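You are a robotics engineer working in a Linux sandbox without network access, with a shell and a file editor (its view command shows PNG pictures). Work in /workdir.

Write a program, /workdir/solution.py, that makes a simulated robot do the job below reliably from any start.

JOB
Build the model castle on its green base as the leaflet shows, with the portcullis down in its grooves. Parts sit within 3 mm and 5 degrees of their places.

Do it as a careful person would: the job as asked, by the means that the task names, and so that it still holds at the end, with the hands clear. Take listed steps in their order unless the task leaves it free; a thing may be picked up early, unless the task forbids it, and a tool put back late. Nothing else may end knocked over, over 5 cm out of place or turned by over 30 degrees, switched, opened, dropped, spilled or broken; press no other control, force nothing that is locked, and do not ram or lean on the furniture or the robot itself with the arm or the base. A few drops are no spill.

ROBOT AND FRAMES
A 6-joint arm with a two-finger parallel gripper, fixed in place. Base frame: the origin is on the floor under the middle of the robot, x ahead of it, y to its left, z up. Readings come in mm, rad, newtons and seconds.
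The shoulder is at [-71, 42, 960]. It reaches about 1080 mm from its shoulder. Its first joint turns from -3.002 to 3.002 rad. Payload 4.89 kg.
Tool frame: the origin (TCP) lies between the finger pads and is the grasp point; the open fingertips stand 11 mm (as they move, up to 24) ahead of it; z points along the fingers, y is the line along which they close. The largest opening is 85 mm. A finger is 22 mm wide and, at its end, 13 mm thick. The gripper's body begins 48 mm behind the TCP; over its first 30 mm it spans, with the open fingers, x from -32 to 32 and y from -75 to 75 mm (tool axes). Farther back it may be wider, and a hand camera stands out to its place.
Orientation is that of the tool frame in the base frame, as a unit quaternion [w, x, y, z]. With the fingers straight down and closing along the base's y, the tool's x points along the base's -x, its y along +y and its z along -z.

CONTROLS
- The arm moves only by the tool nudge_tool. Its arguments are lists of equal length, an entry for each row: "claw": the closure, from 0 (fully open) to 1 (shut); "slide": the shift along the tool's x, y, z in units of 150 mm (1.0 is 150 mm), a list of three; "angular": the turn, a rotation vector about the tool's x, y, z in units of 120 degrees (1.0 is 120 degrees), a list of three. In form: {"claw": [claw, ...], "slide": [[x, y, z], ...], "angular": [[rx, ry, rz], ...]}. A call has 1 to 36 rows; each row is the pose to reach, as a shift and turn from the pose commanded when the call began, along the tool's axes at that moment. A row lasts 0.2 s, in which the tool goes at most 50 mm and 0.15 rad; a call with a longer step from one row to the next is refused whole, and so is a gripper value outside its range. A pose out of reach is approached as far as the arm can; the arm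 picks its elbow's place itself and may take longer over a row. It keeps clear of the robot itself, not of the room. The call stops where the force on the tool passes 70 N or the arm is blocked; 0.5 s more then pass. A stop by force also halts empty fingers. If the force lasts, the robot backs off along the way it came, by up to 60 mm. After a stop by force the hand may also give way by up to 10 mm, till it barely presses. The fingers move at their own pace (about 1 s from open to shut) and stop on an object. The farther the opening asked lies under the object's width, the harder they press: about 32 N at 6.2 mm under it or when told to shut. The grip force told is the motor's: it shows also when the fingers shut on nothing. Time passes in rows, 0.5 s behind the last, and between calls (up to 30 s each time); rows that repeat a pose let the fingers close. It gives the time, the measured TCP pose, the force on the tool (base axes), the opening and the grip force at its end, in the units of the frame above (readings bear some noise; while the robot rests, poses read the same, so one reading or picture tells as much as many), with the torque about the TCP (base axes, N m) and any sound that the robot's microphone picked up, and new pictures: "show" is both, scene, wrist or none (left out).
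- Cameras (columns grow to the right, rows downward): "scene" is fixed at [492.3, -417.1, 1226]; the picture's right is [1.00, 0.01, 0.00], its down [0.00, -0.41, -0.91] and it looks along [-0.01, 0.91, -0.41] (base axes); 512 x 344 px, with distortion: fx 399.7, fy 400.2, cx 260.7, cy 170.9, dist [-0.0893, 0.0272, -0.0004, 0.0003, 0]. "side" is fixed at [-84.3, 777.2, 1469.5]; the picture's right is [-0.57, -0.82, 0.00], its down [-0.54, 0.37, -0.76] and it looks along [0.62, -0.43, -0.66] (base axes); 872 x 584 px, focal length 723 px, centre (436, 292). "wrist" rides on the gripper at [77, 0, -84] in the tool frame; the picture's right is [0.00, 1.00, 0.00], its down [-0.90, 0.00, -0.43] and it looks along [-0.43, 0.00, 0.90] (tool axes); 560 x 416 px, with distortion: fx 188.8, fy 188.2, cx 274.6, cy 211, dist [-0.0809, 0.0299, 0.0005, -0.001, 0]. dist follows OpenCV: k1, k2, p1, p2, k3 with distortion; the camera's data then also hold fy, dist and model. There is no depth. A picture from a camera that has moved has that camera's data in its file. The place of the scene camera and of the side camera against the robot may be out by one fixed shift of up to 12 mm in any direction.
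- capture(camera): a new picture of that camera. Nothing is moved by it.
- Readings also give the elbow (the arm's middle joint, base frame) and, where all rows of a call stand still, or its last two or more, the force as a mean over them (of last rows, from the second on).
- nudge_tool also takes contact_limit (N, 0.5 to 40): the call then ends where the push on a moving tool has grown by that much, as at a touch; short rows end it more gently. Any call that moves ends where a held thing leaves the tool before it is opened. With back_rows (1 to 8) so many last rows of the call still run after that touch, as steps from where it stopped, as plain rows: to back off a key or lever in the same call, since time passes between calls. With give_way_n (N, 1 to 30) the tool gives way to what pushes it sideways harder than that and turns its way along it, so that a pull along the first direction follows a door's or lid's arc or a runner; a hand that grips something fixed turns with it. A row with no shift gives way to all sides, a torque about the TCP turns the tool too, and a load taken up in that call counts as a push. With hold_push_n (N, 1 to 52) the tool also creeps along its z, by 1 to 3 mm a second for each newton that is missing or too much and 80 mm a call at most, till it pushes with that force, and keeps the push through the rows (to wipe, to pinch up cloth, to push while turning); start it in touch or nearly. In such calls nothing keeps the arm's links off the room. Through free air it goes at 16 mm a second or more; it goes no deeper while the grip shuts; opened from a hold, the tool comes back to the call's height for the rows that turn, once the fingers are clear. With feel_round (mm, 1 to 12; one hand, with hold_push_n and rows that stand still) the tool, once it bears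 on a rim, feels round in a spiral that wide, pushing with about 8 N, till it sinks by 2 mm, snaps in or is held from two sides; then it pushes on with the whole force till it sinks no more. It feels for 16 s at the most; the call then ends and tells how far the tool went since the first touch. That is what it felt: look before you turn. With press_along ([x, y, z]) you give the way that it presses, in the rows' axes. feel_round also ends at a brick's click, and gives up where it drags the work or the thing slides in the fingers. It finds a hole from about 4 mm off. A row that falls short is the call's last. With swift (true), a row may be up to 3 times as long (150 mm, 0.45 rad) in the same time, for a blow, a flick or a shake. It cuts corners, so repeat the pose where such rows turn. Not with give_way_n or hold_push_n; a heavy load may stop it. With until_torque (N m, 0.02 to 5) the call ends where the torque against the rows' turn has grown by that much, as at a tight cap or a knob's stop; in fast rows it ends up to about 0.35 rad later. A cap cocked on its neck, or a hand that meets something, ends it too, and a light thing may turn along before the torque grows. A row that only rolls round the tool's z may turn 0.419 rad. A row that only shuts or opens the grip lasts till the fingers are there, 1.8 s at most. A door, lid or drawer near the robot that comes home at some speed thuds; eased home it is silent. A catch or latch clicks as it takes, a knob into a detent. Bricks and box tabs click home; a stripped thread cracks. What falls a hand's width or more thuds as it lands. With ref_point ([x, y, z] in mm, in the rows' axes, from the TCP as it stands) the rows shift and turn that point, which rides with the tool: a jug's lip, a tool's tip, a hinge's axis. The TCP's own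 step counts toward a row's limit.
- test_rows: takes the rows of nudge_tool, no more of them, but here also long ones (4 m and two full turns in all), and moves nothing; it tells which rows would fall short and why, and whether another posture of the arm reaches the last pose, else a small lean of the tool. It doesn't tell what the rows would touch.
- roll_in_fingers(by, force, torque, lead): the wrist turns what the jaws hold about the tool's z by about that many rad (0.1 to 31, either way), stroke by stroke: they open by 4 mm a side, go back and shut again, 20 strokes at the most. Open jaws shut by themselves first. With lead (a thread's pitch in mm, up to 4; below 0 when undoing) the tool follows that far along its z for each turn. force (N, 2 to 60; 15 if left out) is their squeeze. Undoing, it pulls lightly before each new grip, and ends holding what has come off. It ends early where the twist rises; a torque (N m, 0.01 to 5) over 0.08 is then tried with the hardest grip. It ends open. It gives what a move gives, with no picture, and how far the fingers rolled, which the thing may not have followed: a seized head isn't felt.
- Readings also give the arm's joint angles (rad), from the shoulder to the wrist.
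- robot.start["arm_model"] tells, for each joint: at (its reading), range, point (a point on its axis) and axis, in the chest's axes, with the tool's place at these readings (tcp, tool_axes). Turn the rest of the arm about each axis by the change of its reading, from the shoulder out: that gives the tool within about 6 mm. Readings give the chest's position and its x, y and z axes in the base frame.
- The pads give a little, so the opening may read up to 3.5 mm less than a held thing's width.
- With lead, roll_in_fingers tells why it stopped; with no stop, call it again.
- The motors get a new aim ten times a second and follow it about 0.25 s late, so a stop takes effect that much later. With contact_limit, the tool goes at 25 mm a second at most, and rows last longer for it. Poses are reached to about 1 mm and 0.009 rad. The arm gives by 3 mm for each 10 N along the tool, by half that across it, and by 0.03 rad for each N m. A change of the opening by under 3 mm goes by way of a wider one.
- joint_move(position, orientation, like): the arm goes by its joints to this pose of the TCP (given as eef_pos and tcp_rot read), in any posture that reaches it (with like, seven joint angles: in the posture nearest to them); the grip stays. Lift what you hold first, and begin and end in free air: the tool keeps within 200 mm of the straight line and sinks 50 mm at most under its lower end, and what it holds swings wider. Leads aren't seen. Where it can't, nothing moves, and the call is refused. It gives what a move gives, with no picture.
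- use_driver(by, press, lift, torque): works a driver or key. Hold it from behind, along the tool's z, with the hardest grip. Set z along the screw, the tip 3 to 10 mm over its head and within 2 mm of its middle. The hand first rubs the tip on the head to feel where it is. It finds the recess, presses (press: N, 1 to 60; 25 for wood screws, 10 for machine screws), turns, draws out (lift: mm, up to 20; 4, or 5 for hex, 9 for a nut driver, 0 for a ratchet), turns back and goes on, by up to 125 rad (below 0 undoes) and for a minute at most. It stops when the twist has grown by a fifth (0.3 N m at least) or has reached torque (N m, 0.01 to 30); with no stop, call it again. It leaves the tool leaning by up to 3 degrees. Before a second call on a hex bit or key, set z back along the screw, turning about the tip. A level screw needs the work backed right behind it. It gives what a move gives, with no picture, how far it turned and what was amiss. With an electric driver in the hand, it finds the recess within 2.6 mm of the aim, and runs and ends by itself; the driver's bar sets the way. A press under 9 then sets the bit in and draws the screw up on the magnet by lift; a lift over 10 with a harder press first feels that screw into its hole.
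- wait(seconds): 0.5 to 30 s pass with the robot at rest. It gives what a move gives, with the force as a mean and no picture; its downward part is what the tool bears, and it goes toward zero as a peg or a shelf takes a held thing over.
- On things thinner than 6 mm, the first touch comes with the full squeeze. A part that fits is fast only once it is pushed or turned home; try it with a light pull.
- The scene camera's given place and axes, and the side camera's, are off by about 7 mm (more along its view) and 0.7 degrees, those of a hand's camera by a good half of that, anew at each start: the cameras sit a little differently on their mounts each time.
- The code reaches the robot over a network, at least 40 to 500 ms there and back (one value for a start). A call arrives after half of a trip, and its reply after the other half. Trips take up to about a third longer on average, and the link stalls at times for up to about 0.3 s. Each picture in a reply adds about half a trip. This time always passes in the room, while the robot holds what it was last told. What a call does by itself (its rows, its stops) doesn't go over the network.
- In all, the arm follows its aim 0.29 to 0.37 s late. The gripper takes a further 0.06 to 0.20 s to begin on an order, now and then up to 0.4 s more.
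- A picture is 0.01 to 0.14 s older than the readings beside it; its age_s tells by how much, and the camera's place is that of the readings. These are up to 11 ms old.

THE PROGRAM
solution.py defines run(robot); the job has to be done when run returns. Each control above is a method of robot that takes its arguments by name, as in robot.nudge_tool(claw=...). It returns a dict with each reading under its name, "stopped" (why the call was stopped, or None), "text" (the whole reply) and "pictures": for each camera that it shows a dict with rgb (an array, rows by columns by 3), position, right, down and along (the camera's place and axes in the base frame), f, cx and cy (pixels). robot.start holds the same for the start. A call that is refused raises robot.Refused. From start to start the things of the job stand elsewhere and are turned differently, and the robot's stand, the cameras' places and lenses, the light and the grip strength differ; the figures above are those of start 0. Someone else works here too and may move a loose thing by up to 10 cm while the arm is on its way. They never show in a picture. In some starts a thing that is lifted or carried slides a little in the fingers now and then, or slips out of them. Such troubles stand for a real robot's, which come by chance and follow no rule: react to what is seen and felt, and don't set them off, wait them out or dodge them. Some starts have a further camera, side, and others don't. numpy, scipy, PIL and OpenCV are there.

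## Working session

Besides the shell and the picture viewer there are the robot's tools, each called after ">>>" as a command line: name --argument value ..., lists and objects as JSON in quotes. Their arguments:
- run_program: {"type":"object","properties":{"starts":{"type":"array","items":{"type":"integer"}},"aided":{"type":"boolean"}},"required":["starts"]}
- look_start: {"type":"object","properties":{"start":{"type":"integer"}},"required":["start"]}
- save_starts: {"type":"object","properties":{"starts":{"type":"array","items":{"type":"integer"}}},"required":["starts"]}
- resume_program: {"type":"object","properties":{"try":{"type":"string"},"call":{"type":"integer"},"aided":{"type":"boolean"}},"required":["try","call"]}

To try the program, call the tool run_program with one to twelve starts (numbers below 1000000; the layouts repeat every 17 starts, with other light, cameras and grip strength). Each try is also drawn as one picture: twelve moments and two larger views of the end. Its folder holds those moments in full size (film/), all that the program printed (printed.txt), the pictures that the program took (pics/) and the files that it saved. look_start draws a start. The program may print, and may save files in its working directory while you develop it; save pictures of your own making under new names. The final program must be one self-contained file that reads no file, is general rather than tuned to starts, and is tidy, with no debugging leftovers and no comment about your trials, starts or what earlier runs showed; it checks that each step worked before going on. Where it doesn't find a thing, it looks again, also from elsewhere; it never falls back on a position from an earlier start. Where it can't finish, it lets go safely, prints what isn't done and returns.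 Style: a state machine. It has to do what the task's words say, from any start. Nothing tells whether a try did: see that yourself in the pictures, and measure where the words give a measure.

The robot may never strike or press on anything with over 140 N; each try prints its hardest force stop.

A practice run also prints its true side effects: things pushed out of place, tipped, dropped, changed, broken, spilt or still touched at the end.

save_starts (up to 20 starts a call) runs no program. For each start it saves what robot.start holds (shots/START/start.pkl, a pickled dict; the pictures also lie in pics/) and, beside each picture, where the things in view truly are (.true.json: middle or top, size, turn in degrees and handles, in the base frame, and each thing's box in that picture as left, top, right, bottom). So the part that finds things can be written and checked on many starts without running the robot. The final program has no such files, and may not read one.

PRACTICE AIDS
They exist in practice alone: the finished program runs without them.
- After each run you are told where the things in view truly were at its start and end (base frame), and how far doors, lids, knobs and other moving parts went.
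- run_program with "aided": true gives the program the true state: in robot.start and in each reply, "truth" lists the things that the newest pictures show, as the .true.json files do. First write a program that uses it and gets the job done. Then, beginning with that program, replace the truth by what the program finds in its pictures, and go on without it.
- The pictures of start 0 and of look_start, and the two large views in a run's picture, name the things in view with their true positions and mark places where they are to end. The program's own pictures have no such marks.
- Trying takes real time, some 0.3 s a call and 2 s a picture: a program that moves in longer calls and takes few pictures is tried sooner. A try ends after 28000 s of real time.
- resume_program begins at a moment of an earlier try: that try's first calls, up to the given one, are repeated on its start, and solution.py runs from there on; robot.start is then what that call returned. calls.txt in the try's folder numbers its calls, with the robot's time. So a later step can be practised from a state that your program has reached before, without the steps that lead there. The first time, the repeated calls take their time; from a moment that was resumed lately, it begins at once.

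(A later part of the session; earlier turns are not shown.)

```bash
cd /workdir/dev; cat src/70_job.py
```

```text
# ---------------------------------------------------------------- the job

class State(Enum):
    LOCATE = "find the base"
    CALIBRATE = "calibrate the hand camera on the base"
    SURVEY = "find the parts"
    PLAN = "choose the next part"
    SEARCH = "find a missing part"
    APPROACH = "go to the part"
    GRASP = "pick the part up"
    LIFT = "lift the part"
    CARRY = "carry the part to its place"
    SEAT = "seat the part"
    RELEASE = "let go of the part"
    SET_DOWN = "set the part down for a new grip"
    INSPECT = "check the castle"
    GIVE_UP = "give up"
    DONE = "done"


TOUCH = 4.5  # the growth of force that ends a guarded move
MAX_VISITS = 12  # of one state for one part
# Views of the base for calibration: where in its frame, and the hand's yaw, pitch and roll in degrees.
CALIBRATION_VIEWS = [((0, -20, 110), 60, 20, 0), ((-20, -20, 125), 30, 0, 0), ((-20, 20, 110), -30, 0, 0),
                     ((0, 0, 110), -90, 0, 22), ((0, 30, 125), -90, 0, 0), ((0, 0, 110), -90, 0, -22),
                     ((20, 20, 110), -150, 0, 0), ((20, -20, 125), 150, 0, 0)]
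# Views of the table: where in the base's frame, and the hand's yaw.
SURVEY_VIEWS = [((x, 0, 170), 180) for x in range(390, -400, -85)] + [((x, 190, 170), 0) for x in range(-500, 280, 85)]
# Views of the castle: where in the base's frame, and how far the hand is turned from facing away from the robot.
CHECK_VIEWS = [((-40, 20, 0), -120), ((-30, -40, 0), -40), ((0, -70, 0), 0), ((30, -40, 0), 40), ((40, 20, 0), 120)]


def facing_out(place, height, turn=0.0):
    """The tool's pose over a place, with its camera looking away from the robot but for turn."""
    return within_reach(downward(place + UP * height, math.atan2(*(FIRST_AXIS - place)[1::-1]) + turn))


def over(part, tool, opening, margin):
    """The tool's pose, raised till the hand is this far over the part."""
    return shifted(tool, UP * (part.top + margin - apply(tool, hand_skin(opening))[:, 2].min()))


def survey_poses(frame, shift=(0, 0, 0)):
    """The tool's poses for looking over the whole table round the frame of the base."""
    tools = (downward(apply(frame, np.add(place, shift)), heading(frame) + yaw * DEG) for place, yaw in SURVEY_VIEWS)
    return list(filter(reachable, map(within_reach, tools)))


class Builder:
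    """The state machine: each state is a method that does its step, checks it, and returns the next state."""

    def __init__(self, robot):
        self.robot, self.arm = robot, Arm(robot)
        self.camera = Camera(self.arm)
        self.visits, self.trouble = Counter(), None
        self.base = self.scene = self.slot = self.errand = self.load = None
        self.place = self.turn = None  # the stance at the slot, and which of its like turns the part has there
        self.sought = None  # a part that is to be looked for where it was last

    def run(self):
        state = State.LOCATE
        while state is not State.DONE:
            log(f"[{self.robot.n}] {self.arm.reply['time']:.0f}s", state.name, self.slot and self.slot.shape.name, state=self)
            self.visits[state, self.slot] += 1
            if self.visits[state, self.slot] > MAX_VISITS and state is not State.PLAN:
                state = self.fail(f"I could not {state.value}")
            try:
                state = getattr(self, state.name.lower())()
            except (self.robot.Refused, ValueError) as error:
                log(traceback.format_exc())
                state = State.DONE if state is State.GIVE_UP else self.fail(f"I could not {state.value} ({error})")
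        self.report()

    def report(self):
        slots = self.scene.slots if self.scene else castle_plan()
        left = ", ".join(slot.shape.name for slot in slots if not slot.part) or "the last check"
        print(f"Stopped, since {self.trouble}. Not done: {left}." if self.trouble else "The castle is built.")

    def fail(self, trouble):
        self.trouble = trouble
        return State.GIVE_UP

    def tell(self, part, news):
        print(f"{self.arm.reply['time']:.0f} s: the {part.shape.name} {news}.")

    def attempt(self, state):
        """How often this state has been entered for the present part before."""
        return self.visits[state, self.slot] - 1

    # -------- getting about

    def travel(self, goal):
        """Goes up, over everything, and to the goal or above it; returns a picture from where it got to."""
        arm, span = self.arm, max(self.arm.opening, FULL_OPENING * (1 - self.arm.claw))
        tips = [(0, y, tip_ahead(span)) for y in np.linspace(-span / 2, span / 2, 7)]
        body = np.vstack([hand_skin(round(span))[::2], tips])
        if self.load:
            body = np.vstack([body, apply(self.load.in_hand, self.load.shape.skin[::3])])
            way, options = plan_way(self.scene, arm.pose, goal, body, 22, 25, inland=80), {"contact_limit": TOUCH}
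        else:
            way, options = plan_way(self.scene, arm.pose, goal, body, 88, 16), {}
        climb = way[0][2, 3] - arm.pose[2, 3]
        if climb > 4 and not arm.move(shifted(arm.pose, UP * min(70, climb)), way[0], stride=25, **options):
            return self.camera.look()
        return self.camera.look(*way[1:], stride=32, **options)

    def rise(self, height):
        return self.arm.move(within_reach(shifted(self.arm.pose, UP * height)), stride=20)

    def let_go(self, opening):
        """Opens the fingers and draws them up clear of the part, which it returns."""
        arm, part, self.load = self.arm, self.load.part, None
        arm.set_opening(opening)
        arm.move(over(part, arm.pose, opening, 6), stride=14)
        return part

    # -------- finding out where things are

    def locate(self):
        """Finds the base in the fixed cameras' pictures and then from above, else by sweeping the hand camera."""
        names = [name for name in self.robot.start["pictures"] if name != "wrist"]
        fixed = [View(self.robot.capture(camera=name)["pictures"][name]) for name in names]
        guess, _ = find_base(fixed, (450, 150, TABLE_GUESS), 600, 5)
        sweep = [FIRST_AXIS * LEVEL + 520 * bearing(a * DEG) + UP * TABLE_GUESS for a in range(60, -61, -24)]
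        for place, height in [(guess[:3, 3], 260)] + [(place, 330) for place in sweep]:
            self.arm.move(shifted(self.arm.pose, UP * max(0, TABLE_GUESS + height - self.arm.pose[2, 3])))
            found, match = find_base([self.camera.look(facing_out(place, height))], place, 150, 2.5)
            log("  base", found[:3, 3].round(), round(heading(found) / DEG), round(match, 2))
            if match > 0.72:
                self.base = Thing(BASE, found)
                return State.CALIBRATE
        return State.LOCATE

    def calibrate(self):
        """Pictures the base from several sides, which gives the camera's mount and the base's exact pose."""
        base, views = self.base, []
        self.camera.mount = self.camera.nominal
        for place, yaw, pitch, roll in CALIBRATION_VIEWS:
            lean = pose(axes=rotation(np.array([roll, pitch, 0]) * DEG))
            tool = downward(apply(base.pose, place), heading(base.pose) + yaw * DEG) @ lean
            if reachable(tool):
                views.append(self.camera.look(tool))
        likeness = calibrate(self.camera, views, base)
        agreement = best_fit(base, [base.pose, base.pose @ upright(0, 0, 0, math.pi)], views, widths=(3, 2.5, 1.5, 0.9))
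        log("  calibrated", round(likeness, 2), round(agreement, 2), base.pose[:3, 3].round(1), round(heading(base.pose) / DEG, 1))
        if likeness < 0.82 or agreement < 0.7:
            return State.LOCATE
        self.camera.learn_colours(views, base)
        self.scene = Scene(base)
        return State.SURVEY

    def survey(self):
        """Looks over the table, and maps the leaflets, the parts and all else that stands there."""
        scene = self.scene
        views = [self.camera.look(tool) for tool in survey_poses(scene.frame)]
        scan = Scan(scene.chart, views)
        scene.fixed += scan.leaflets()
        scene.find_standing(scan)
        scene.map_the_rest(views)
        log("  survey", len(scene.fixed), len(scene.loose), truth=self)
        return State.PLAN

    def search(self):
        """Looks for missing parts: round the place where one went missing, then over the whole table."""
        scene, attempt, sought, self.sought = self.scene, self.attempt(State.SEARCH), self.sought, None
        self.arm.set_opening(FULL_OPENING)
        if sought:
            middle = np.r_[sought.middle[:2], scene.table]
            chart = scene.chart_around(middle, 220, 2.0)
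            tools = [facing_out(middle + 55 * bearing(72 * DEG * k), 160, 50 * DEG * (k - 2)) for k in range(5)]
        else:
            chart, tools = scene.chart, survey_poses(scene.frame, (-40 * (attempt % 2), 35 * (attempt % 3 - 1), 0))
        views = [self.travel(tool) for tool in tools if reachable(tool)]
        scene.review(Scan(chart, views), sought)
        log("  search", [(s.name, scene.missing(s)) for s in FINDING_ORDER if scene.missing(s)], truth=self)
        return State.SEARCH if sought and any(map(scene.missing, FINDING_ORDER)) else State.PLAN

    # -------- building

    def plan(self):
        """Takes the next open slot of the leaflet, and chooses a part and a grip for it; fallen parts come first."""
        scene = self.scene
        self.slot = next((slot for slot in scene.slots if not slot.part), None)
        if not self.slot:
            return State.INSPECT
        parts = [part for part in scene.loose if part.shape is self.slot.shape]
        if not parts or self.sought:
            return State.SEARCH
        strays = [part for part in parts if part.bottom > scene.table + 8 or tilt(part.pose) > 0.3]
        for choice in [[part] for part in strays] + [parts]:
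            self.errand = plan_errand(scene, choice, self.slot)
            if self.errand.cost < math.inf:
                log("  errand", apply(inverse(scene.base.pose), self.errand.part.pose[:3, 3]).round(), "cost", round(self.errand.cost, 1), "open", self.errand.pick.opening, "lean", round(180 - tilt(self.errand.pick.tool) / DEG), "NOTE detour" * (self.errand.rest is not None))
                return State.APPROACH
        if self.visits[State.SEARCH, self.slot] < 2:
            return self.lose(parts[0], "cannot be gripped where it seems to be")
        self.errand = plan_clearing(scene, parts[0])
        log("  NOTE clearing", self.errand and self.errand.part.shape.name)
        return State.APPROACH if self.errand else self.fail(f"I cannot get hold of the {self.slot.shape.name}")

    def lose(self, part, news):
        """Notes that a part is not where it was thought to be."""
        self.tell(part, news)
        self.scene.loose = [other for other in self.scene.loose if other is not part]
        self.sought, self.load = part, None
        return State.SEARCH

    def follow(self, view):
        """Refits the part that is being fetched, and the grip on it, to a new view; returns whether it is there."""
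        part, pick, views = self.errand.part, self.errand.pick, self.errand.views
        before, others = part.pose, self.scene.others(part)
        views.append(view)
        agreement = best_fit(part, [before], views, others, freedom=ON_TABLE / 4)
        log("  follow", round(agreement, 2), round(gap(before, part.pose), 1), round(angle_between(before, part.pose) / DEG, 1), "col", round(colour_match(part, [view], others), 2), "bare", round(bare_share(part, [view], others), 2))
        pick.tool = part.pose @ inverse(before) @ pick.tool
        return gap(before, part.pose) < 5 and agreement > 0.5 + 0.6 * bare_share(part, [view], others)

    def approach(self):
        """Goes over the part, and checks that it and its neighbours are still there."""
        self.arm.claw = claw_for(self.errand.pick.opening)
        view = self.travel(self.errand.pick.tool)
        moved = self.scene.moved([view])
        if moved:
            return self.lose(moved[0], "is gone from its place")
        return State.GRASP if self.follow(view) else self.lose(self.errand.part, "is not as it was seen")

    def grasp(self):
        """Comes down round the part, looks again, and closes the fingers; their opening has to match the part."""
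        arm, part, pick = self.arm, self.errand.part, self.errand.pick
        arm.settle(shifted(pick.tool, UP * min(70, arm.pose[2, 3] - pick.tool[2, 3])), within=2.5)
        ready = (arm.settle(over(part, pick.tool, pick.opening, 5), 1.5, contact_limit=TOUCH)
                 and arm.move(shifted(pick.tool, UP * 1.5), contact_limit=TOUCH)
                 and self.follow(self.camera.look())
                 and arm.settle(pick.tool, 0.7, contact_limit=TOUCH))
        if not ready:
            log("  no grasp", arm.stopped, arm.miss(pick.tool).round(1))
            if arm.stopped:
                self.scene.blocked.append(pick.tool)
            news = "was not reached, as the hand touched something" if arm.stopped else "is not as it was seen"
            self.rise(70)
            return self.lose(part, news)
        arm.set_opening(0)
        log("  closed", arm.opening, self.errand.width, arm.miss(pick.tool).round(1), arm.force)
        if abs(arm.opening + 1 - self.errand.width) > min(3.5, 0.6 * self.errand.width):
            arm.set_opening(pick.opening)
            self.rise(70)
            return self.lose(part, "was not caught right by the fingers")
        view, miss, sideways = self.camera.look(), arm.miss(pick.tool), pick.tool[:3, 0]
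        centred = shifted(pick.tool, -sideways * (sideways @ miss) - UP * miss[2])
        part.pose = view.tool @ inverse(centred) @ part.pose
        fit(part, [view], self.scene.others(part), ON_TABLE / 25, widths=NARROW)
        self.scene.loose.remove(part)
        self.load = Load(arm, part, view)
        return State.LIFT

    def check_load(self, view):
        """The state that has to follow if the held part has dropped or slid, else None."""
        if self.load.is_gone:
            log("  dropped", self.load.shape.name, (self.load.part.middle - self.errand.part.middle).round())
            return self.lose(self.load.part, "has slipped out of the fingers")
        if not self.load.track(view, self.scene.things):
            self.tell(self.load.part, "has slid in the fingers")
            return State.SET_DOWN
        return None

    def lift(self):
        """Raises the part a little, and checks that it has come along."""
        view = self.camera.look(shifted(self.arm.pose, UP * 20), contact_limit=TOUCH)
        return self.check_load(view) or (State.CARRY if self.errand.rest is None else State.SET_DOWN)

    def look_at_castle(self, views):
        """Refits the castle to the views, and returns whether it is about where it was."""
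        scene, load = self.scene, [self.load.part] if self.load else []
        before = scene.base.pose
        agreement = scene.refit_castle(views, load, freedom=ON_TABLE / 5)
        log("  castle", round(agreement, 2), (scene.base.pose - before)[:2, 3].round(1), round(wrap(heading(scene.base.pose) - heading(before)) / DEG, 1))
        if agreement < 0.5:
            scene.move_castle(find_base(views, before[:3, 3], 130, 2)[0])
            scene.refit_castle(views, load, widths=(3, 2.5, 1.5, 0.9))
        return gap(before, scene.base.pose) < 4

    def tool_at(self, height, aside=0.0):
        """The tool's pose that has the held part this high over its seat, and aside by a share of the slot's via."""
        shift = UP * height + self.scene.base.pose[:3, :3] @ self.slot.via * aside
        return shifted(self.scene.place_of(self.slot), shift) @ self.turn @ self.load.grip.tool

    def carry(self):
        """Takes the part over its place, and checks on the part and the castle."""
        scene, slot, load = self.scene, self.slot, self.load
        place, via = scene.place_of(slot), scene.base.pose[:3, :3] @ slot.via
        self.place = Room(scene, place[:3, 3]).best_stance(place, slot.shape, load.grip, via)
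        if self.place.cost == math.inf:
            log("  NOTE no room")
            return State.SET_DOWN
        self.turn = inverse(place) @ self.place.tool @ load.in_hand
        goal = self.tool_at(slot.depth + 30, 1)
        view = self.travel(goal)
        if mishap := self.check_load(view):
            return mishap
        if gap(view.tool, within_reach(goal)) > 15:
            log("  NOTE carry stopped", gap(view.tool, goal))
            self.rise(20)
            return State.CARRY
        return State.SEAT if self.look_at_castle([view]) else State.CARRY

    def seat(self):
        """Brings the part just over its peg, looks again, and tries there and in a ring round it till it sinks in."""
        arm, load, depth, attempt = self.arm, self.load, self.slot.depth, self.attempt(State.SEAT)
        arm.settle(self.tool_at(-arm.miss(self.tool_at(0), load.foot)[2], 1), 1.5, load.foot)
        clear = (arm.move(self.tool_at(depth + 9, 1), contact_limit=TOUCH)
                 and arm.settle(self.tool_at(depth + 7, 0.5), 1.2, load.foot, contact_limit=TOUCH))
        log("  NOTE blocked" * (not clear), quiet=clear)
        view = self.camera.look()
        if mishap := self.check_load(view):
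            return mishap
        if self.look_at_castle([view]) and clear \
                and arm.settle(self.tool_at(depth + 7), 1.2, load.foot, contact_limit=TOUCH):
            ring = [(2.5 if attempt % 2 else 1.3) * bearing(a * DEG) for a in (0, 120, 240, 60, 180, 300)]
            for aim in [np.zeros(3), *ring]:
                arm.settle(shifted(self.tool_at(depth + 1.8), aim), 0.45, load.foot, contact_limit=TOUCH)
                log("  over", (-arm.miss(self.tool_at(0), load.foot) @ self.scene.base.pose[:3, :3]).round(1), arm.stopped and "STOP")
                is_home = self.press()
                if load.is_gone:
                    return self.lose(load.part, "has slipped out of the fingers")
                if is_home:
                    return State.RELEASE
        self.tell(load.part, "has not gone home")
        self.rise(25)
        return State.SET_DOWN if attempt % 2 else State.CARRY

    def press(self):
        """Lowers the part till it is home, easing it where it binds; returns whether it got there."""
        arm, slot, foot, binds = self.arm, self.slot, self.load.foot, 0
        while binds < 5:
            miss = arm.miss(self.tool_at(-3), foot)
            aside = 0.12 * arm.force * LEVEL if binds else 0.5 * miss * LEVEL * (miss[2] > 3 - slot.depth)
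            step, limit = aside + UP * max(miss[2], -12), TOUCH + binds
            free = arm.move(shifted(arm.pose, step), stride=4, contact_limit=limit) and arm.force[2] < limit
            *off, height = -arm.miss(self.tool_at(0), foot)
            log("  press", (-arm.miss(self.tool_at(0), foot) @ self.scene.base.pose[:3, :3]).round(1), (arm.force @ self.scene.base.pose[:3, :3]).round(1), "free" if free else "stop")
            if not free and height > slot.depth - 1.2:
                return False
            if math.hypot(*off) > 4.5:
                break
            if height < (0.5 if free else slot.slack if binds else 1.2):
                return True
            binds += not free
        arm.move(shifted(arm.pose, UP * (slot.depth + 2 - height)), stride=5)
        return False

    def release(self):
        """Lets go, and measures the part from two sides."""
        arm, scene, slot = self.arm, self.scene, self.slot
        slot.part = self.let_go(self.place.opening)
        slot.part.pose = scene.place_of(slot) @ self.turn
        views = [self.camera.look(shifted(arm.pose, UP * 25), stride=25)]
        aside = arm.pose[:3, 1] * math.copysign(1, arm.pose[:3, 1] @ (slot.part.middle - scene.base.pose[:3, 3]))
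        views.append(self.travel(shifted(arm.pose, 50 * aside - 65 * unit(arm.pose[:3, 0] * LEVEL))))
        self.look_at_castle(views)
        log(" ", truth=self)
        return State.PLAN if scene.is_seated(slot, views) else State.INSPECT

    def set_down(self):
        """Puts the held part on the table, and has it found again there."""
        arm, load, rest = self.arm, self.load, self.errand.rest
        stance, place = plan_set_down(self.scene, load, np.eye(4) if rest is None else rest, urgent=rest is None)
        if stance.cost == math.inf:
            return self.fail(f"there is no room to set the {load.shape.name} down")
        log("  set down at", apply(inverse(self.scene.base.pose), stance.tool[:3, 3]).round(), round(stance.cost, 1))
        if gap(load.part.pose, place) > 8 or angle_between(arm.pose, stance.tool) > 25 * DEG:
            view = self.travel(stance.tool)
            if self.check_load(view) is State.SEARCH:
                return State.SEARCH
        goal = place @ load.grip.tool
        arm.settle(shifted(goal, UP * max(-arm.miss(goal)[2], 3)), 0.8, load.foot, contact_limit=TOUCH)
        touched = not arm.move(shifted(goal, -UP * 16), stride=6, contact_limit=TOUCH)
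        log("  set down", touched, arm.miss(goal).round(1))
        if load.is_gone:
            return self.lose(load.part, "has slipped out of the fingers")
        if not touched or arm.miss(goal)[2] < -18:
            self.rise(max(6, arm.miss(goal)[2] + 14))
            return State.SET_DOWN
        self.sought = self.let_go(stance.opening)
        self.sought.pose = place
        self.scene.loose.append(self.sought)
        return State.SEARCH

    def inspect(self):
        """Measures the castle from all round. A part that is not in its place counts as loose again."""
        scene = self.scene
        self.arm.set_opening(FULL_OPENING)
        views = [self.travel(facing_out(apply(scene.base.pose, place), 175, turn * DEG))
                 for place, turn in CHECK_VIEWS]
        self.look_at_castle(views)
        for slot in scene.uncovered():
            if not scene.is_seated(slot, views):
                self.tell(slot.part, "is not in its place")
                scene.loose.append(slot.part)
                self.sought, slot.part = slot.part, None
        if not all(slot.part for slot in scene.slots):
            return State.PLAN
        self.arm.move(facing_out(scene.base.pose[:3, 3], 300))
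        return State.DONE

    def give_up(self):
        """Puts a held part down, lets go and backs off."""
        if self.load:
            self.set_down()
        if self.load:
            height = self.load.part.bottom - self.scene.table
            self.arm.move(shifted(self.arm.pose, -UP * (height + 2)), contact_limit=TOUCH)
            self.let_go(min(FULL_OPENING, round(self.load.width + 12)))
        self.rise(max(0, TABLE_GUESS + 280 - self.arm.pose[2, 3]))
        return State.DONE


def run(robot):
    Builder(robot).run()
```

```bash
cd /workdir/dev; cat src/65_plan.py; sed -n 85,123p src/20_kit.py
```

```text
# ---------------------------------------------------------------- choosing grips and ways

@dataclass
class Pinch:
    """Where an upright shape is held: its width and height there, and how far the fingertips reach past that."""
    width: float
    height: float
    depth: float
    offsets: tuple = (0,)
    yaws: tuple = (0,)


PINCHES = {KEEP: Pinch(42, 54, 14, (0, -12, 12)), TALL_DRUM: Pinch(40, 36, 14), SHORT_DRUM: Pinch(41, 21, 14),
           LONG_WALL: Pinch(14, 24, 13, (0, -20, 20, -45, 45)), SHORT_WALL: Pinch(14, 24, 13, (0, -15, 15, -30, 30)),
           PIER: Pinch(18, 36, 14, (0, -5, 5, -15, 15), (0, math.pi)), PORTCULLIS: Pinch(4, 38, 14),
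           LINTEL: Pinch(24, 12, 9, (0, -15, 15, -30, 30)), BATTLEMENT: Pinch(45, 9, 6.3), CONE: Pinch(44, 9, 6.3),
           ROOF: Pinch(48, 9, 6.3), TURRET: Pinch(22, 17, 12)}
POINTED = (CONE, TURRET)  # these can't be held by their ends
LEANS = np.array([0, -8, 8, -16, 16, -24, 24, -32, 32, -40, 40, -48, 48, -55, 55]) * DEG


@dataclass
class Grip:
    """The tool's pose in a part's frame, and the part's width between the fingers."""
    tool: np.ndarray
    width: float
    cost: float = 0.0


@dataclass
class Stance:
    """A pose of the tool at a part, with the opening at which it comes and goes."""
    tool: np.ndarray
    opening: float
    cost: float


NO_STANCE = Stance(np.eye(4), 0, math.inf)
cost_of = attrgetter("cost")


@lru_cache
def grips(shape):
    """The ways to hold an upright shape. A leaning hand holds it nearer the pads' low edge, to clear the table."""
    pinch, found = PINCHES[shape], []
    hand = hand_skin(round(pinch.width + 4))
    for yaw, offset, lean, shorter in product(pinch.yaws, pinch.offsets, LEANS, (0, 5) if pinch.depth > 10 else (0,)):
        for aside in (0, 5):
            deepest = (pinch.height - 2.5 - (11 - aside) * abs(math.sin(lean))) / math.cos(lean)
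            depth = min(pinch.depth - shorter, deepest)
            contact = downward((offset, 0, pinch.height), yaw) @ pose(axes=rotation([0, lean, 0]))
            tool = contact @ pose((math.copysign(aside, lean), 0, depth - tip_ahead(pinch.width)))
            if depth > 3.8 and clearance(shape.table, apply(tool, hand)).min() > 1:
                found.append(Grip(tool, pinch.width, 4 * abs(lean) + abs(offset) / 30 + aside / 5 + shorter / 5))
                break
    return sorted(found, key=cost_of)


def quarter_turns(shape, axes, angles=(-math.pi / 2, math.pi / 2)):
    """The quarter turns of a resting shape about its level axes that the fingers can span: axis, angle, new axes."""
    spans = np.ptp(shape.corners, axis=0)
    return [(axis, angle, rotation(axes[:, axis] * angle) @ axes) for axis in range(2 if shape in POINTED else 3)
            for angle in angles if abs(axes[2, axis]) < 0.1 and spans[axis] < FULL_OPENING - 4]


def turns_to_stand(shape, axes, limit=2):
    """How many quarter turns set a resting shape on its foot, or so nearly that it settles there."""
    if axes[2, 2] > 0.8:
        return 0
    further = [turns_to_stand(shape, new, limit - 1) for _, _, new in quarter_turns(shape, axes) if limit]
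    return 1 + min(further, default=math.inf)


def squared(shape, axes):
    """The axes nearest to these with which the shape rests on a level surface."""
    up = max([*np.eye(3), *-np.eye(3), *(rest[2, :3] for rest in rests_of(shape))], key=axes[2].dot)
    return axes @ rotation(turn_onto(up, axes[2]))


def pad_cover(face, tips):
    """How fully a pad bears on a face, given by its points, for each place of the fingertip (both in x and z)."""
    off = face - tips[:, None]
    return np.minimum(((abs(off[..., 0]) < 9.5) & (abs(off[..., 1] + 17) < 14)).sum(1) / min(len(face), 14), 1)


def plate_grips(shape, axes, axis, angle):
    """Like turning_grips, for a plate that lies flat: the pads' ends or corners take it just over the table."""
    across, down, width = np.eye(3)[axis], -axes[2], np.ptp(shape.corners[:, axis])
    for side, bias in product((-1, 1), np.array([-7, 0, 7] if angle else [0]) * DEG):
        ahead = rotation(across * (bias - angle / 2)) @ down
        contact = shape.middle + down * ((shape.corners @ down).max() - 0.4) - 17 * (ahead - down * (ahead @ down))
        frame = pose(contact, np.c_[np.cross(side * across, ahead), side * across, ahead])
        corner = 11 * np.sign(round(frame[:3, 0] @ down, 2))
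        yield Grip(frame @ pose((-corner, 0, -tip_ahead(width))), width, 8 * abs(bias) + 3 * (corner > 0))


def turning_grips(shape, axes, axis, angle):
    """The ways to hold a resting shape across one of its axes, aslant, so that the hand can turn it by the angle.

    Those that are deep, near the middle and have the camera on top are preferred.
    """
    if np.ptp(shape.corners @ axes[2]) < 6:
        yield from plate_grips(shape, axes, axis, angle)
        return
    rests = [resting(shape, axes), resting(shape, rotation(axes[:, axis] * angle) @ axes)]
    low, high = shape.corners[:, axis].min(), shape.corners[:, axis].max()
    faces = [shape.skin[abs(shape.skin[:, axis] - end) < 1.5] for end in (low, high)]
    width, across = high - low, np.eye(3)[axis]
    length = max(np.diag(np.ptp(shape.corners, axis=0) * (1 - across)), key=sum)
    hand = hand_skin(round(width + 3)) - UP * tip_ahead(width)
    tips = np.array(list(product(np.arange(-shape.reach, shape.reach, 2.0), repeat=2)))
    for side, bias in product((-1, 1), np.array([-7, 0, 7] if angle else [-40, -20, 0, 20, 40]) * DEG):
        ahead = rotation(across * (bias - angle / 2)) @ -axes[2]
        frame = pose(shape.middle + across * ((low + high) / 2 - shape.middle[axis]),
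                     np.c_[np.cross(side * across, ahead), side * across, ahead])
        bare = 1 - np.minimum(*(pad_cover(apply(inverse(frame), face)[:, ::2], tips) for face in faces))
        lowest = np.minimum(*(apply(rest @ frame, hand)[:, 2].min() + tips @ (rest @ frame)[2, :3:2] for rest in rests))
        usable, taken = np.flatnonzero((bare < 0.75) & (lowest > 1.6)), set()
        awkward = 8 * abs(bias) + 3 * (axes[2] @ frame[:3, 0] < -0.3)
        for offset, depth in product((0, -0.17, 0.17, -0.35, 0.35), (10, -6)):
            misses = 4 * bare + np.linalg.norm(tips - [0, depth] - offset * length @ frame[:3, :3:2], axis=1) / 25
            for i in usable[np.argsort(misses[usable])[:40]]:
                tip = frame @ pose((tips[i, 0], 0, tips[i, 1]))
                if clearance(shape.hull, apply(tip, hand)).min() > 1:
                    if i not in taken:
                        cost = 4 * bare[i] + np.linalg.norm(tips[i] - [0, 10]) / 10 + awkward
                        yield Grip(tip @ pose(-UP * tip_ahead(width)), width, cost)
                    taken.add(i)
                    break


def righting_grips(shape, axes):
    """The grips that turn a fallen shape nearer to standing, best first, each with the axes that it then has."""
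    pairs = [(grip, new) for axis, angle, new in quarter_turns(shape, axes)
             if turns_to_stand(shape, new, 1) < turns_to_stand(shape, axes)
             for grip in turning_grips(shape, axes, axis, angle)]
    return sorted(pairs, key=lambda pair: pair[0].cost)


def lifting_grips(shape, axes):
    """The grips by which a fallen shape can be moved as it lies, each with its axes."""
    return [(grip, axes) for axis, _, _ in quarter_turns(shape, axes, [0])
            for grip in turning_grips(shape, axes, axis, 0)]


def symmetries(shape):
    period = shape.turn or 15 * DEG
    return [upright(0, 0, 0, period * k) for k in range(round(2 * math.pi / period))]


class Room:
    """How much level room there is round points near a place: to the known things, and to the clutter."""
    LEVELS = np.r_[0:140:4, 140:281:20]

    def __init__(self, scene, place, without=None):
        self.chart, self.table, self.skyline = scene.chart_around(place, 240, 1.5), scene.table, scene.skyline()
        self.blocked = scene.blocked
        self.fields = np.array([[distance_to(heights > level, self.chart) for level in self.LEVELS]
                                for heights in scene.heights(self.chart, without)], np.float16)

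    def around(self, points):
        x, y = np.clip(np.round(self.chart.cells(points)), 0, self.chart.size[0] - 1).astype(int).T
        level = np.searchsorted(self.LEVELS, points[:, 2] - self.table - 1.5) - 1
        return np.where(level < 0, 0, self.fields[:, np.maximum(level, 0), y, x]).min(1).astype(float)

    def stance(self, tool, width, via=(0, 0, 0)):
        """How good the tool's pose is for closing or opening the fingers on a part of this width."""
        arm, best = Posture(tool), NO_STANCE
        if not (arm.is_possible and reachable(shifted(tool, UP * 70)) and -tool[2, 2] > math.cos(MAX_LEAN)) \
                or self.skyline(arm.underside()).max() > 0:
            return best
        strain = 0.3 * (arm.roll / 2) ** 2 + 2 * (abs(arm.roll) > 2.7) + max(0, arm.stretch - 785) / 12
        strain += 8 * sum(gap(tool, other) < 10 and angle_between(tool, other) < 20 * DEG for other in self.blocked)
        for margin in (11, 7.5, 4.5, 2):
            opening = min(FULL_OPENING, round(width + 2 * margin))
            known, clutter = self.around(apply(tool, hand_skin(opening)))
            if np.any(via):
                known = min(known, self.around(apply(shifted(tool, via), hand_skin(round(width))))[0])
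            cost = strain + 22 / min(margin, known + 0.01) + 10 / max(min(clutter, 15), 2)
            if known > 1.4 and cost <= best.cost:
                best = Stance(tool, opening, cost)
            if min(known, clutter) > margin:
                break
        return best

    def best_stance(self, place, shape, grip, via=(0, 0, 0)):
        """The best stance for this grip on a shape at a place, among the turns that leave the shape as it is."""
        return min((self.stance(place @ turn @ grip.tool, grip.width, via) for turn in symmetries(shape)), key=cost_of)


@dataclass
class Errand:
    """A part to fetch, and how. With a rest, it is first to be set down again, resting so."""
    part: Thing
    pick: Stance
    width: float
    cost: float
    rest: np.ndarray = None
    views: list = field(default_factory=list)


DETOUR = 18.0  # the cost of setting a part down and gripping it anew


def plan_errand(scene, parts, slot):
    """The best way to take one of the parts: straight to the slot, or else to a better place and pose on the table."""
    place, shape = scene.place_of(slot), slot.shape
    room = Room(scene, place[:3, 3], without=parts[0] if len(parts) == 1 else None)
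    via = scene.base.pose[:3, :3] @ slot.via
    place_costs = [room.best_stance(place, shape, grip, via).cost for grip in grips(shape)]
    detour = min(place_costs) + DETOUR
    errands = [Errand(parts[0], NO_STANCE, 0, math.inf)]
    for part in parts:
        room, way = Room(scene, part.middle, without=part), gap(part.pose, place) / 80
        axes = squared(shape, part.pose[:3, :3])
        if turns_to_stand(shape, axes):
            for grip, new in righting_grips(shape, axes) + lifting_grips(shape, axes):
                pick = room.stance(part.pose @ grip.tool, grip.width)
                cost = way + grip.cost + pick.cost + detour + DETOUR * turns_to_stand(shape, new)
                errands.append(Errand(part, pick, grip.width, cost, resting(shape, new)))
            continue
        for grip, place_cost in zip(grips(shape), place_costs):
            cost = way + grip.cost + min(place_cost, detour)
            if cost < min(map(cost_of, errands)):
                pick, rest = room.best_stance(part.pose, shape, grip), np.eye(4) if place_cost > detour else None
                errands.append(Errand(part, pick, grip.width, cost + pick.cost, rest))
    return min(errands, key=cost_of)


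def plan_clearing(scene, part):
    """An errand, if there is one, that moves the nearest of a part's loose neighbours out of the way."""
    gaps = {other: clearance(other.shape.hull, apply(inverse(other.pose), part.skin)).min()
            for other in scene.loose if other is not part and other.shape is not PORTCULLIS}
    for other in sorted((other for other in gaps if gaps[other] < 45), key=gaps.get):
        slot = next(slot for slot in scene.slots if slot.shape is other.shape and not slot.part)
        errand = plan_errand(scene, [other], slot)
        if errand.cost < math.inf:
            return errand if errand.rest is not None else replace(errand, rest=np.eye(4))
    return None


def free_spots(scene, part, count):
    """The roomiest spots on the table that are near a part and well within reach."""
    places = scene.chart.places(scene.chart.all_cells())
    room = distance_to((np.maximum(*scene.heights(scene.chart)) > 1) | (scene.table_top == 0), scene.chart)
    merit = np.minimum(room, part.shape.reach + 35) - 0.05 * np.linalg.norm(places - part.middle, axis=2) \
        - 0.3 * np.maximum(np.linalg.norm((places - FIRST_AXIS) * LEVEL, axis=2) - 680, 0) - 999 * (room < 12)
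    for _ in range(count):
        cell = cv2.minMaxLoc(merit)[3]
        yield scene.chart.places(cell)
        cv2.circle(merit, cell, 25, -999, -1)


def plan_set_down(scene, load, rest, urgent):
    """The stance and the place for putting the held part down, resting so: on a free spot, if urgent a near one."""
    part, grip = load.part, load.grip
    below = np.r_[part.middle[:2], scene.table]
    spots = [below] if urgent and sample(scene.table_top, scene.chart.cells(below)) else []
    hand = np.vstack([hand_skin(round(grip.width)), hand_skin(min(FULL_OPENING, round(grip.width + 22)))])
    spare = max(0, 2.0 - apply(rest @ grip.tool, hand)[:, 2].min())
    onward, choices = righting_grips(part.shape, rest[:3, :3]), [(NO_STANCE, rest)]
    for spot in [*spots, *free_spots(scene, part, 4 if urgent else 8)]:
        room = Room(scene, spot)
        for turn in np.arange(-180, 180, 15) * DEG:
            place = upright(*spot, heading(part.pose @ inverse(rest)) + turn) @ rest
            stance = room.stance(shifted(place @ grip.tool, UP * spare), grip.width)
            free = room.around(apply(place, part.shape.skin) + 3 * UP).min()
            if free > 2.5 and stance.cost < math.inf:
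                effort = (np.linalg.norm(spot - below) + 60 * abs(turn)) * (0.2 if urgent else 0.003)
                next_costs = (g.cost + room.stance(place @ g.tool, g.width).cost for g, _ in onward[:12])
                effort += next(filter(math.isfinite, next_costs), 99 * bool(onward))
                choices.append((Stance(stance.tool, stance.opening, stance.cost + 60 / min(free, 30) + effort), place))
    return min(choices, key=lambda choice: choice[0].cost)


def plan_way(scene, start, goal, body, floor, margin, inland=0.0):
    """Poses over everything from above start to above goal, for the points of body (in the tool's frame).

    The body stays floor over the table and margin over things. The way bends round the leaflets where that keeps it
    lower, but only so far as it stays inland of the kit's border.
    """
    skyline, border, ways = scene.skyline(floor - margin), distance_to(scene.table_top == 0, scene.chart), []
    for end, back in product((start, goal), (0, 90, 180)):
        bend = shifted(end, -back * scene.chart.origin[:3, 1])
        poses = [start, *(between(start, bend, 14) + between(bend, goal, 14) if back else between(start, goal, 14))]
        rises = [max(0, skyline(apply(p, body)).max() + margin, skyline(Posture(p).underside()).max() + 8)
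                 for p in poses]
        needs = np.array([p[2, 3] for p in poses]) + rises
        needs = np.minimum(np.maximum.accumulate(needs), np.maximum.accumulate(needs[::-1])[::-1])
        along = np.r_[0, np.cumsum([gap(p, q) + 60 * angle_between(p, q) for p, q in zip(poses, poses[1:])])]
        levels = (needs - 0.6 * np.abs(along[:, None] - along)).max(1)
        poses = [shifted(p, UP * (level - p[2, 3])) for p, level in zip(poses, levels)]
        drawn_in = max(gap(p, within_reach(p)) for p in poses)
        outward = max(0, inland - sample(border, scene.chart.cells(bend[:3, 3]))) if back else 0
        ways.append((levels.max() + 0.25 * along[-1] + 8 * (drawn_in + outward)
                     + 1000 * (not all(reachable(within_reach(p)) for p in poses)), poses))
    return [within_reach(p) for p in min(ways, key=lambda way: way[0])[1]]



@dataclass(eq=False)
class Slot:
    """A part's place on the base, or on the parts of other slots.

    The part sinks in by depth, and is kept aside from its neighbours by via till it is that low.
    It may be let go once it is no more than slack over its seat.
    """
    shape: Shape
    seat: np.ndarray
    on: tuple = ()
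    via: tuple = (0, 0, 0)
    depth: float = 7.0
    slack: float = 2.4
    part: "Thing" = None


def castle_plan():
    """The places of all parts, in the leaflet's order; the gate faces the base's -y."""
    def at(x, y, z, yaw=0):
        return upright(x, y, PLATE + z, yaw * DEG)

    def atop(shape, slot, height):
        return Slot(shape, shifted(slot.seat, UP * height), on=(slot,))
    sides = (-1, 1)
    keep = Slot(KEEP, at(0, 4, 0))
    rear, front = ([Slot(TALL_DRUM, at(85 * side, y, 0)) for side in sides] for y in (60, -60))
    walls = [Slot(LONG_WALL, at(0, 60, 0), via=(0, 19, 0))]
    walls += [Slot(SHORT_WALL, at(85 * side, 0, 0, 90), via=(19 * side, 0, 0)) for side in sides]
    piers = tuple(Slot(PIER, at(40 * side, -60, 0, 90 - 90 * side), via=(-4 * side, 0, 0)) for side in sides)
    gate = [Slot(PORTCULLIS, at(0, -60, 0), on=piers, depth=48, slack=12), Slot(LINTEL, at(0, -60, 48), on=piers)]
    battlements = [atop(BATTLEMENT, tower, 50) for tower in front]
    short_drums = [atop(SHORT_DRUM, tower, 50) for tower in rear]
    cones = [atop(CONE, short, 28) for short in short_drums]
    roof = atop(ROOF, keep, 70)
    turret = atop(TURRET, roof, 13)
    return [keep, *rear, *front, *walls, *piers, *gate, *battlements, *short_drums, *cones, roof, turret]
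```

```bash
cd /workdir; cat runs/031_start308/printed.txt; sed -n 1,400p runs/031_start308/calls.txt | cut -c1-150 | head -30; wc -l runs/031_start308/calls.txt; cat dev/rp.py dev/dbg.py
```

```text
155 s: the tall drum is gone from its place.
The castle is built.
1 0.1 s capture
2 0.3 s capture
3 1.9 s nudge_tool
4 4.0 s nudge_tool
5 10.4 s nudge_tool
6 13.3 s nudge_tool
7 16.3 s nudge_tool
8 18.1 s nudge_tool
9 20.0 s nudge_tool
10 23.0 s nudge_tool
11 25.9 s nudge_tool
12 33.6 s nudge_tool
13 35.2 s nudge_tool
14 36.8 s nudge_tool
15 38.5 s nudge_tool
16 40.1 s nudge_tool
17 41.7 s nudge_tool
18 43.4 s nudge_tool
19 45.0 s nudge_tool
20 46.6 s nudge_tool
21 48.3 s nudge_tool
22 53.3 s nudge_tool
23 55.1 s nudge_tool
24 56.7 s nudge_tool
25 58.4 s nudge_tool
26 60.0 s nudge_tool
27 61.6 s nudge_tool
28 63.3 s nudge_tool
29 65.0 s nudge_tool
30 66.6 s nudge_tool
580 runs/031_start308/calls.txt
from dbg import *
import lib,sys,os
from PIL import Image
lib._OUT.extend([sys.stdout,open('/tmp/allx.txt','w')])
SH={x.name:x for x in vars(lib).values() if isinstance(x,Shape)}
class Run:
    def __init__(s,name):
        s.dir=sorted(glob.glob(f'/workdir/runs/{name}'))[-1];d=pickle.load(open(s.dir+'/calls.pkl','rb'))
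        s.calls,s.snaps=d if isinstance(d,tuple) else (d,[])
        s.files={};k=0;fs=sorted(glob.glob(s.dir+'/pics/*_wrist.png'),key=lambda f:int(f.split('/')[-1].split('_')[0]))
        s.pics=[i for i,c in enumerate(s.calls) if 'wrist' in c[2]['pictures']]
        assert len(fs)==len(s.pics),(len(fs),len(s.pics))
        s.files=dict(zip(s.pics,fs));s.cam=mkcam(s.reply(0))
        if s.snaps: x=s.snaps[-1];s.cam.mount,s.cam.white,s.cam.bare=x['mount'],x['white'],x['bare']
    def reply(s,n):
        r=dict(s.calls[n][2])
        if n in s.files: r['pictures']={'wrist':dict(r['pictures']['wrist'],rgb=np.array(Image.open(s.files[n]).convert('RGB')))}
        return r
    def view(s,n):
        n=max(i for i in s.pics if i<=n);r=s.reply(n);v=s.cam.view(r);v.rgb=r['pictures']['wrist']['rgb'];v.n=n;return v
    def snap(s,n): return [x for x in s.snaps if x['n']<=n][-1]
    def scene(s,n):
        x=s.snap(n);T=lambda t:t and Thing(SH[t[0]],t[1].copy())
        S=Scene(Thing(BASE,x['origin']@upright(520,180,0)));S.base.pose=x['base'].copy()
        for sl,t in zip(S.slots,x['built']): sl.part=T(t)
        S.loose=[T(t) for t in x['loose']];S.fixed=[T(t) for t in x['fixed']]
        c=[y for y in s.snaps if 'clutter' in y]
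        if c: S.clutter,S.table_top=c[0]['clutter'].astype(np.float32),c[0]['top']
        S.part=T(x['part']);S.held=x['held'];S.slot=x['slot'] is not None and S.slots[x['slot']]
        S.loose=[S.part if S.part and np.allclose(t.pose,S.part.pose) else t for t in S.loose]
        return S
    def show(s,ns,cols=3,z=1):
        sheet([cv2.putText(cv2.resize(s.view(n).rgb[...,::-1].copy(),None,fx=z,fy=z,interpolation=cv2.INTER_CUBIC),str(s.view(n).n),(5,20),0,.7,(0,255,255),2) for n in ns],cols)
from lib import *
import pickle,glob,json,time
class FakeRobot:
    def __init__(s,start): s.start=start
def mkcam(start): return Camera(Arm(FakeRobot(start)))
def overlay(view,things,others=(),half=50,z=4,at=None,gamma=.75):
    u,v=view.project(things[0].middle if at is None else at)
    M=np.array([[z,0,-(u-half)*z],[0,z,-(v-half)*z]])
    rgb=view.rgb if hasattr(view,'rgb') else tones2rgb(view.tones)
    im=cv2.warpAffine(rgb[...,::-1].copy(),M,(int(2*half*z),int(2*half*z)),flags=cv2.INTER_CUBIC)
    im=(255*(im/255.)**gamma).astype(np.uint8)
    for t in things:
        p=edge_profiles(t,view,[o for o in list(others)+list(things) if o is not t])[0]
        for q in view.project(p)@M[:,:2].T+M[:,2]: cv2.circle(im,tuple(np.round(q*4).astype(int).tolist()),4,(255,0,255),-1,cv2.LINE_AA,2)
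    return im
def tones2rgb(t):
    g=t[...,0]-t[...,1]/7.5+t[...,2]/6
    return np.clip(np.exp(np.dstack([g+t[...,1]/2.5,g,g-t[...,2]/2]))-12,0,255).astype(np.uint8)
def sheet(ims,n,out='/workdir/v/a.png'):
    ims=list(ims)
    while len(ims)%n: ims.append(ims[0]*0)
    cv2.imwrite(out,np.vstack([np.hstack(ims[i:i+n]) for i in range(0,len(ims),n)]))
def load(s,run='009'):
    import os
    L=pickle.load(open(f'/workdir/runs/{run}_start{s}/log.pkl','rb'));cam=mkcam(L[0][1]);f=f'/workdir/dev/c_{run}_{s}.pkl'
    def mk(r): v=cam.view(r);v.rgb=r['pictures']['wrist']['rgb'];return v
    if not os.path.exists(f):
        V=[mk(r) for t,r in L if t=='cal'];tr=L[0][1]['truth'][0]
        b=Thing(BASE,upright(*tr['centre'][:2],740,tr['yaw']*DEG));calibrate(cam,V,b);fit(b,V);pickle.dump((cam.mount,b.pose),open(f,'wb'))
    cam.mount,p=pickle.load(open(f,'rb'))
    cam.learn_colours([mk(r) for t,r in L if t=='cal'],Thing(BASE,p))
    return L,cam,Thing(BASE,p),[mk(r) for t,r in L if t=='sur'],[mk(r) for t,r in L if t in('cal','high')]
```

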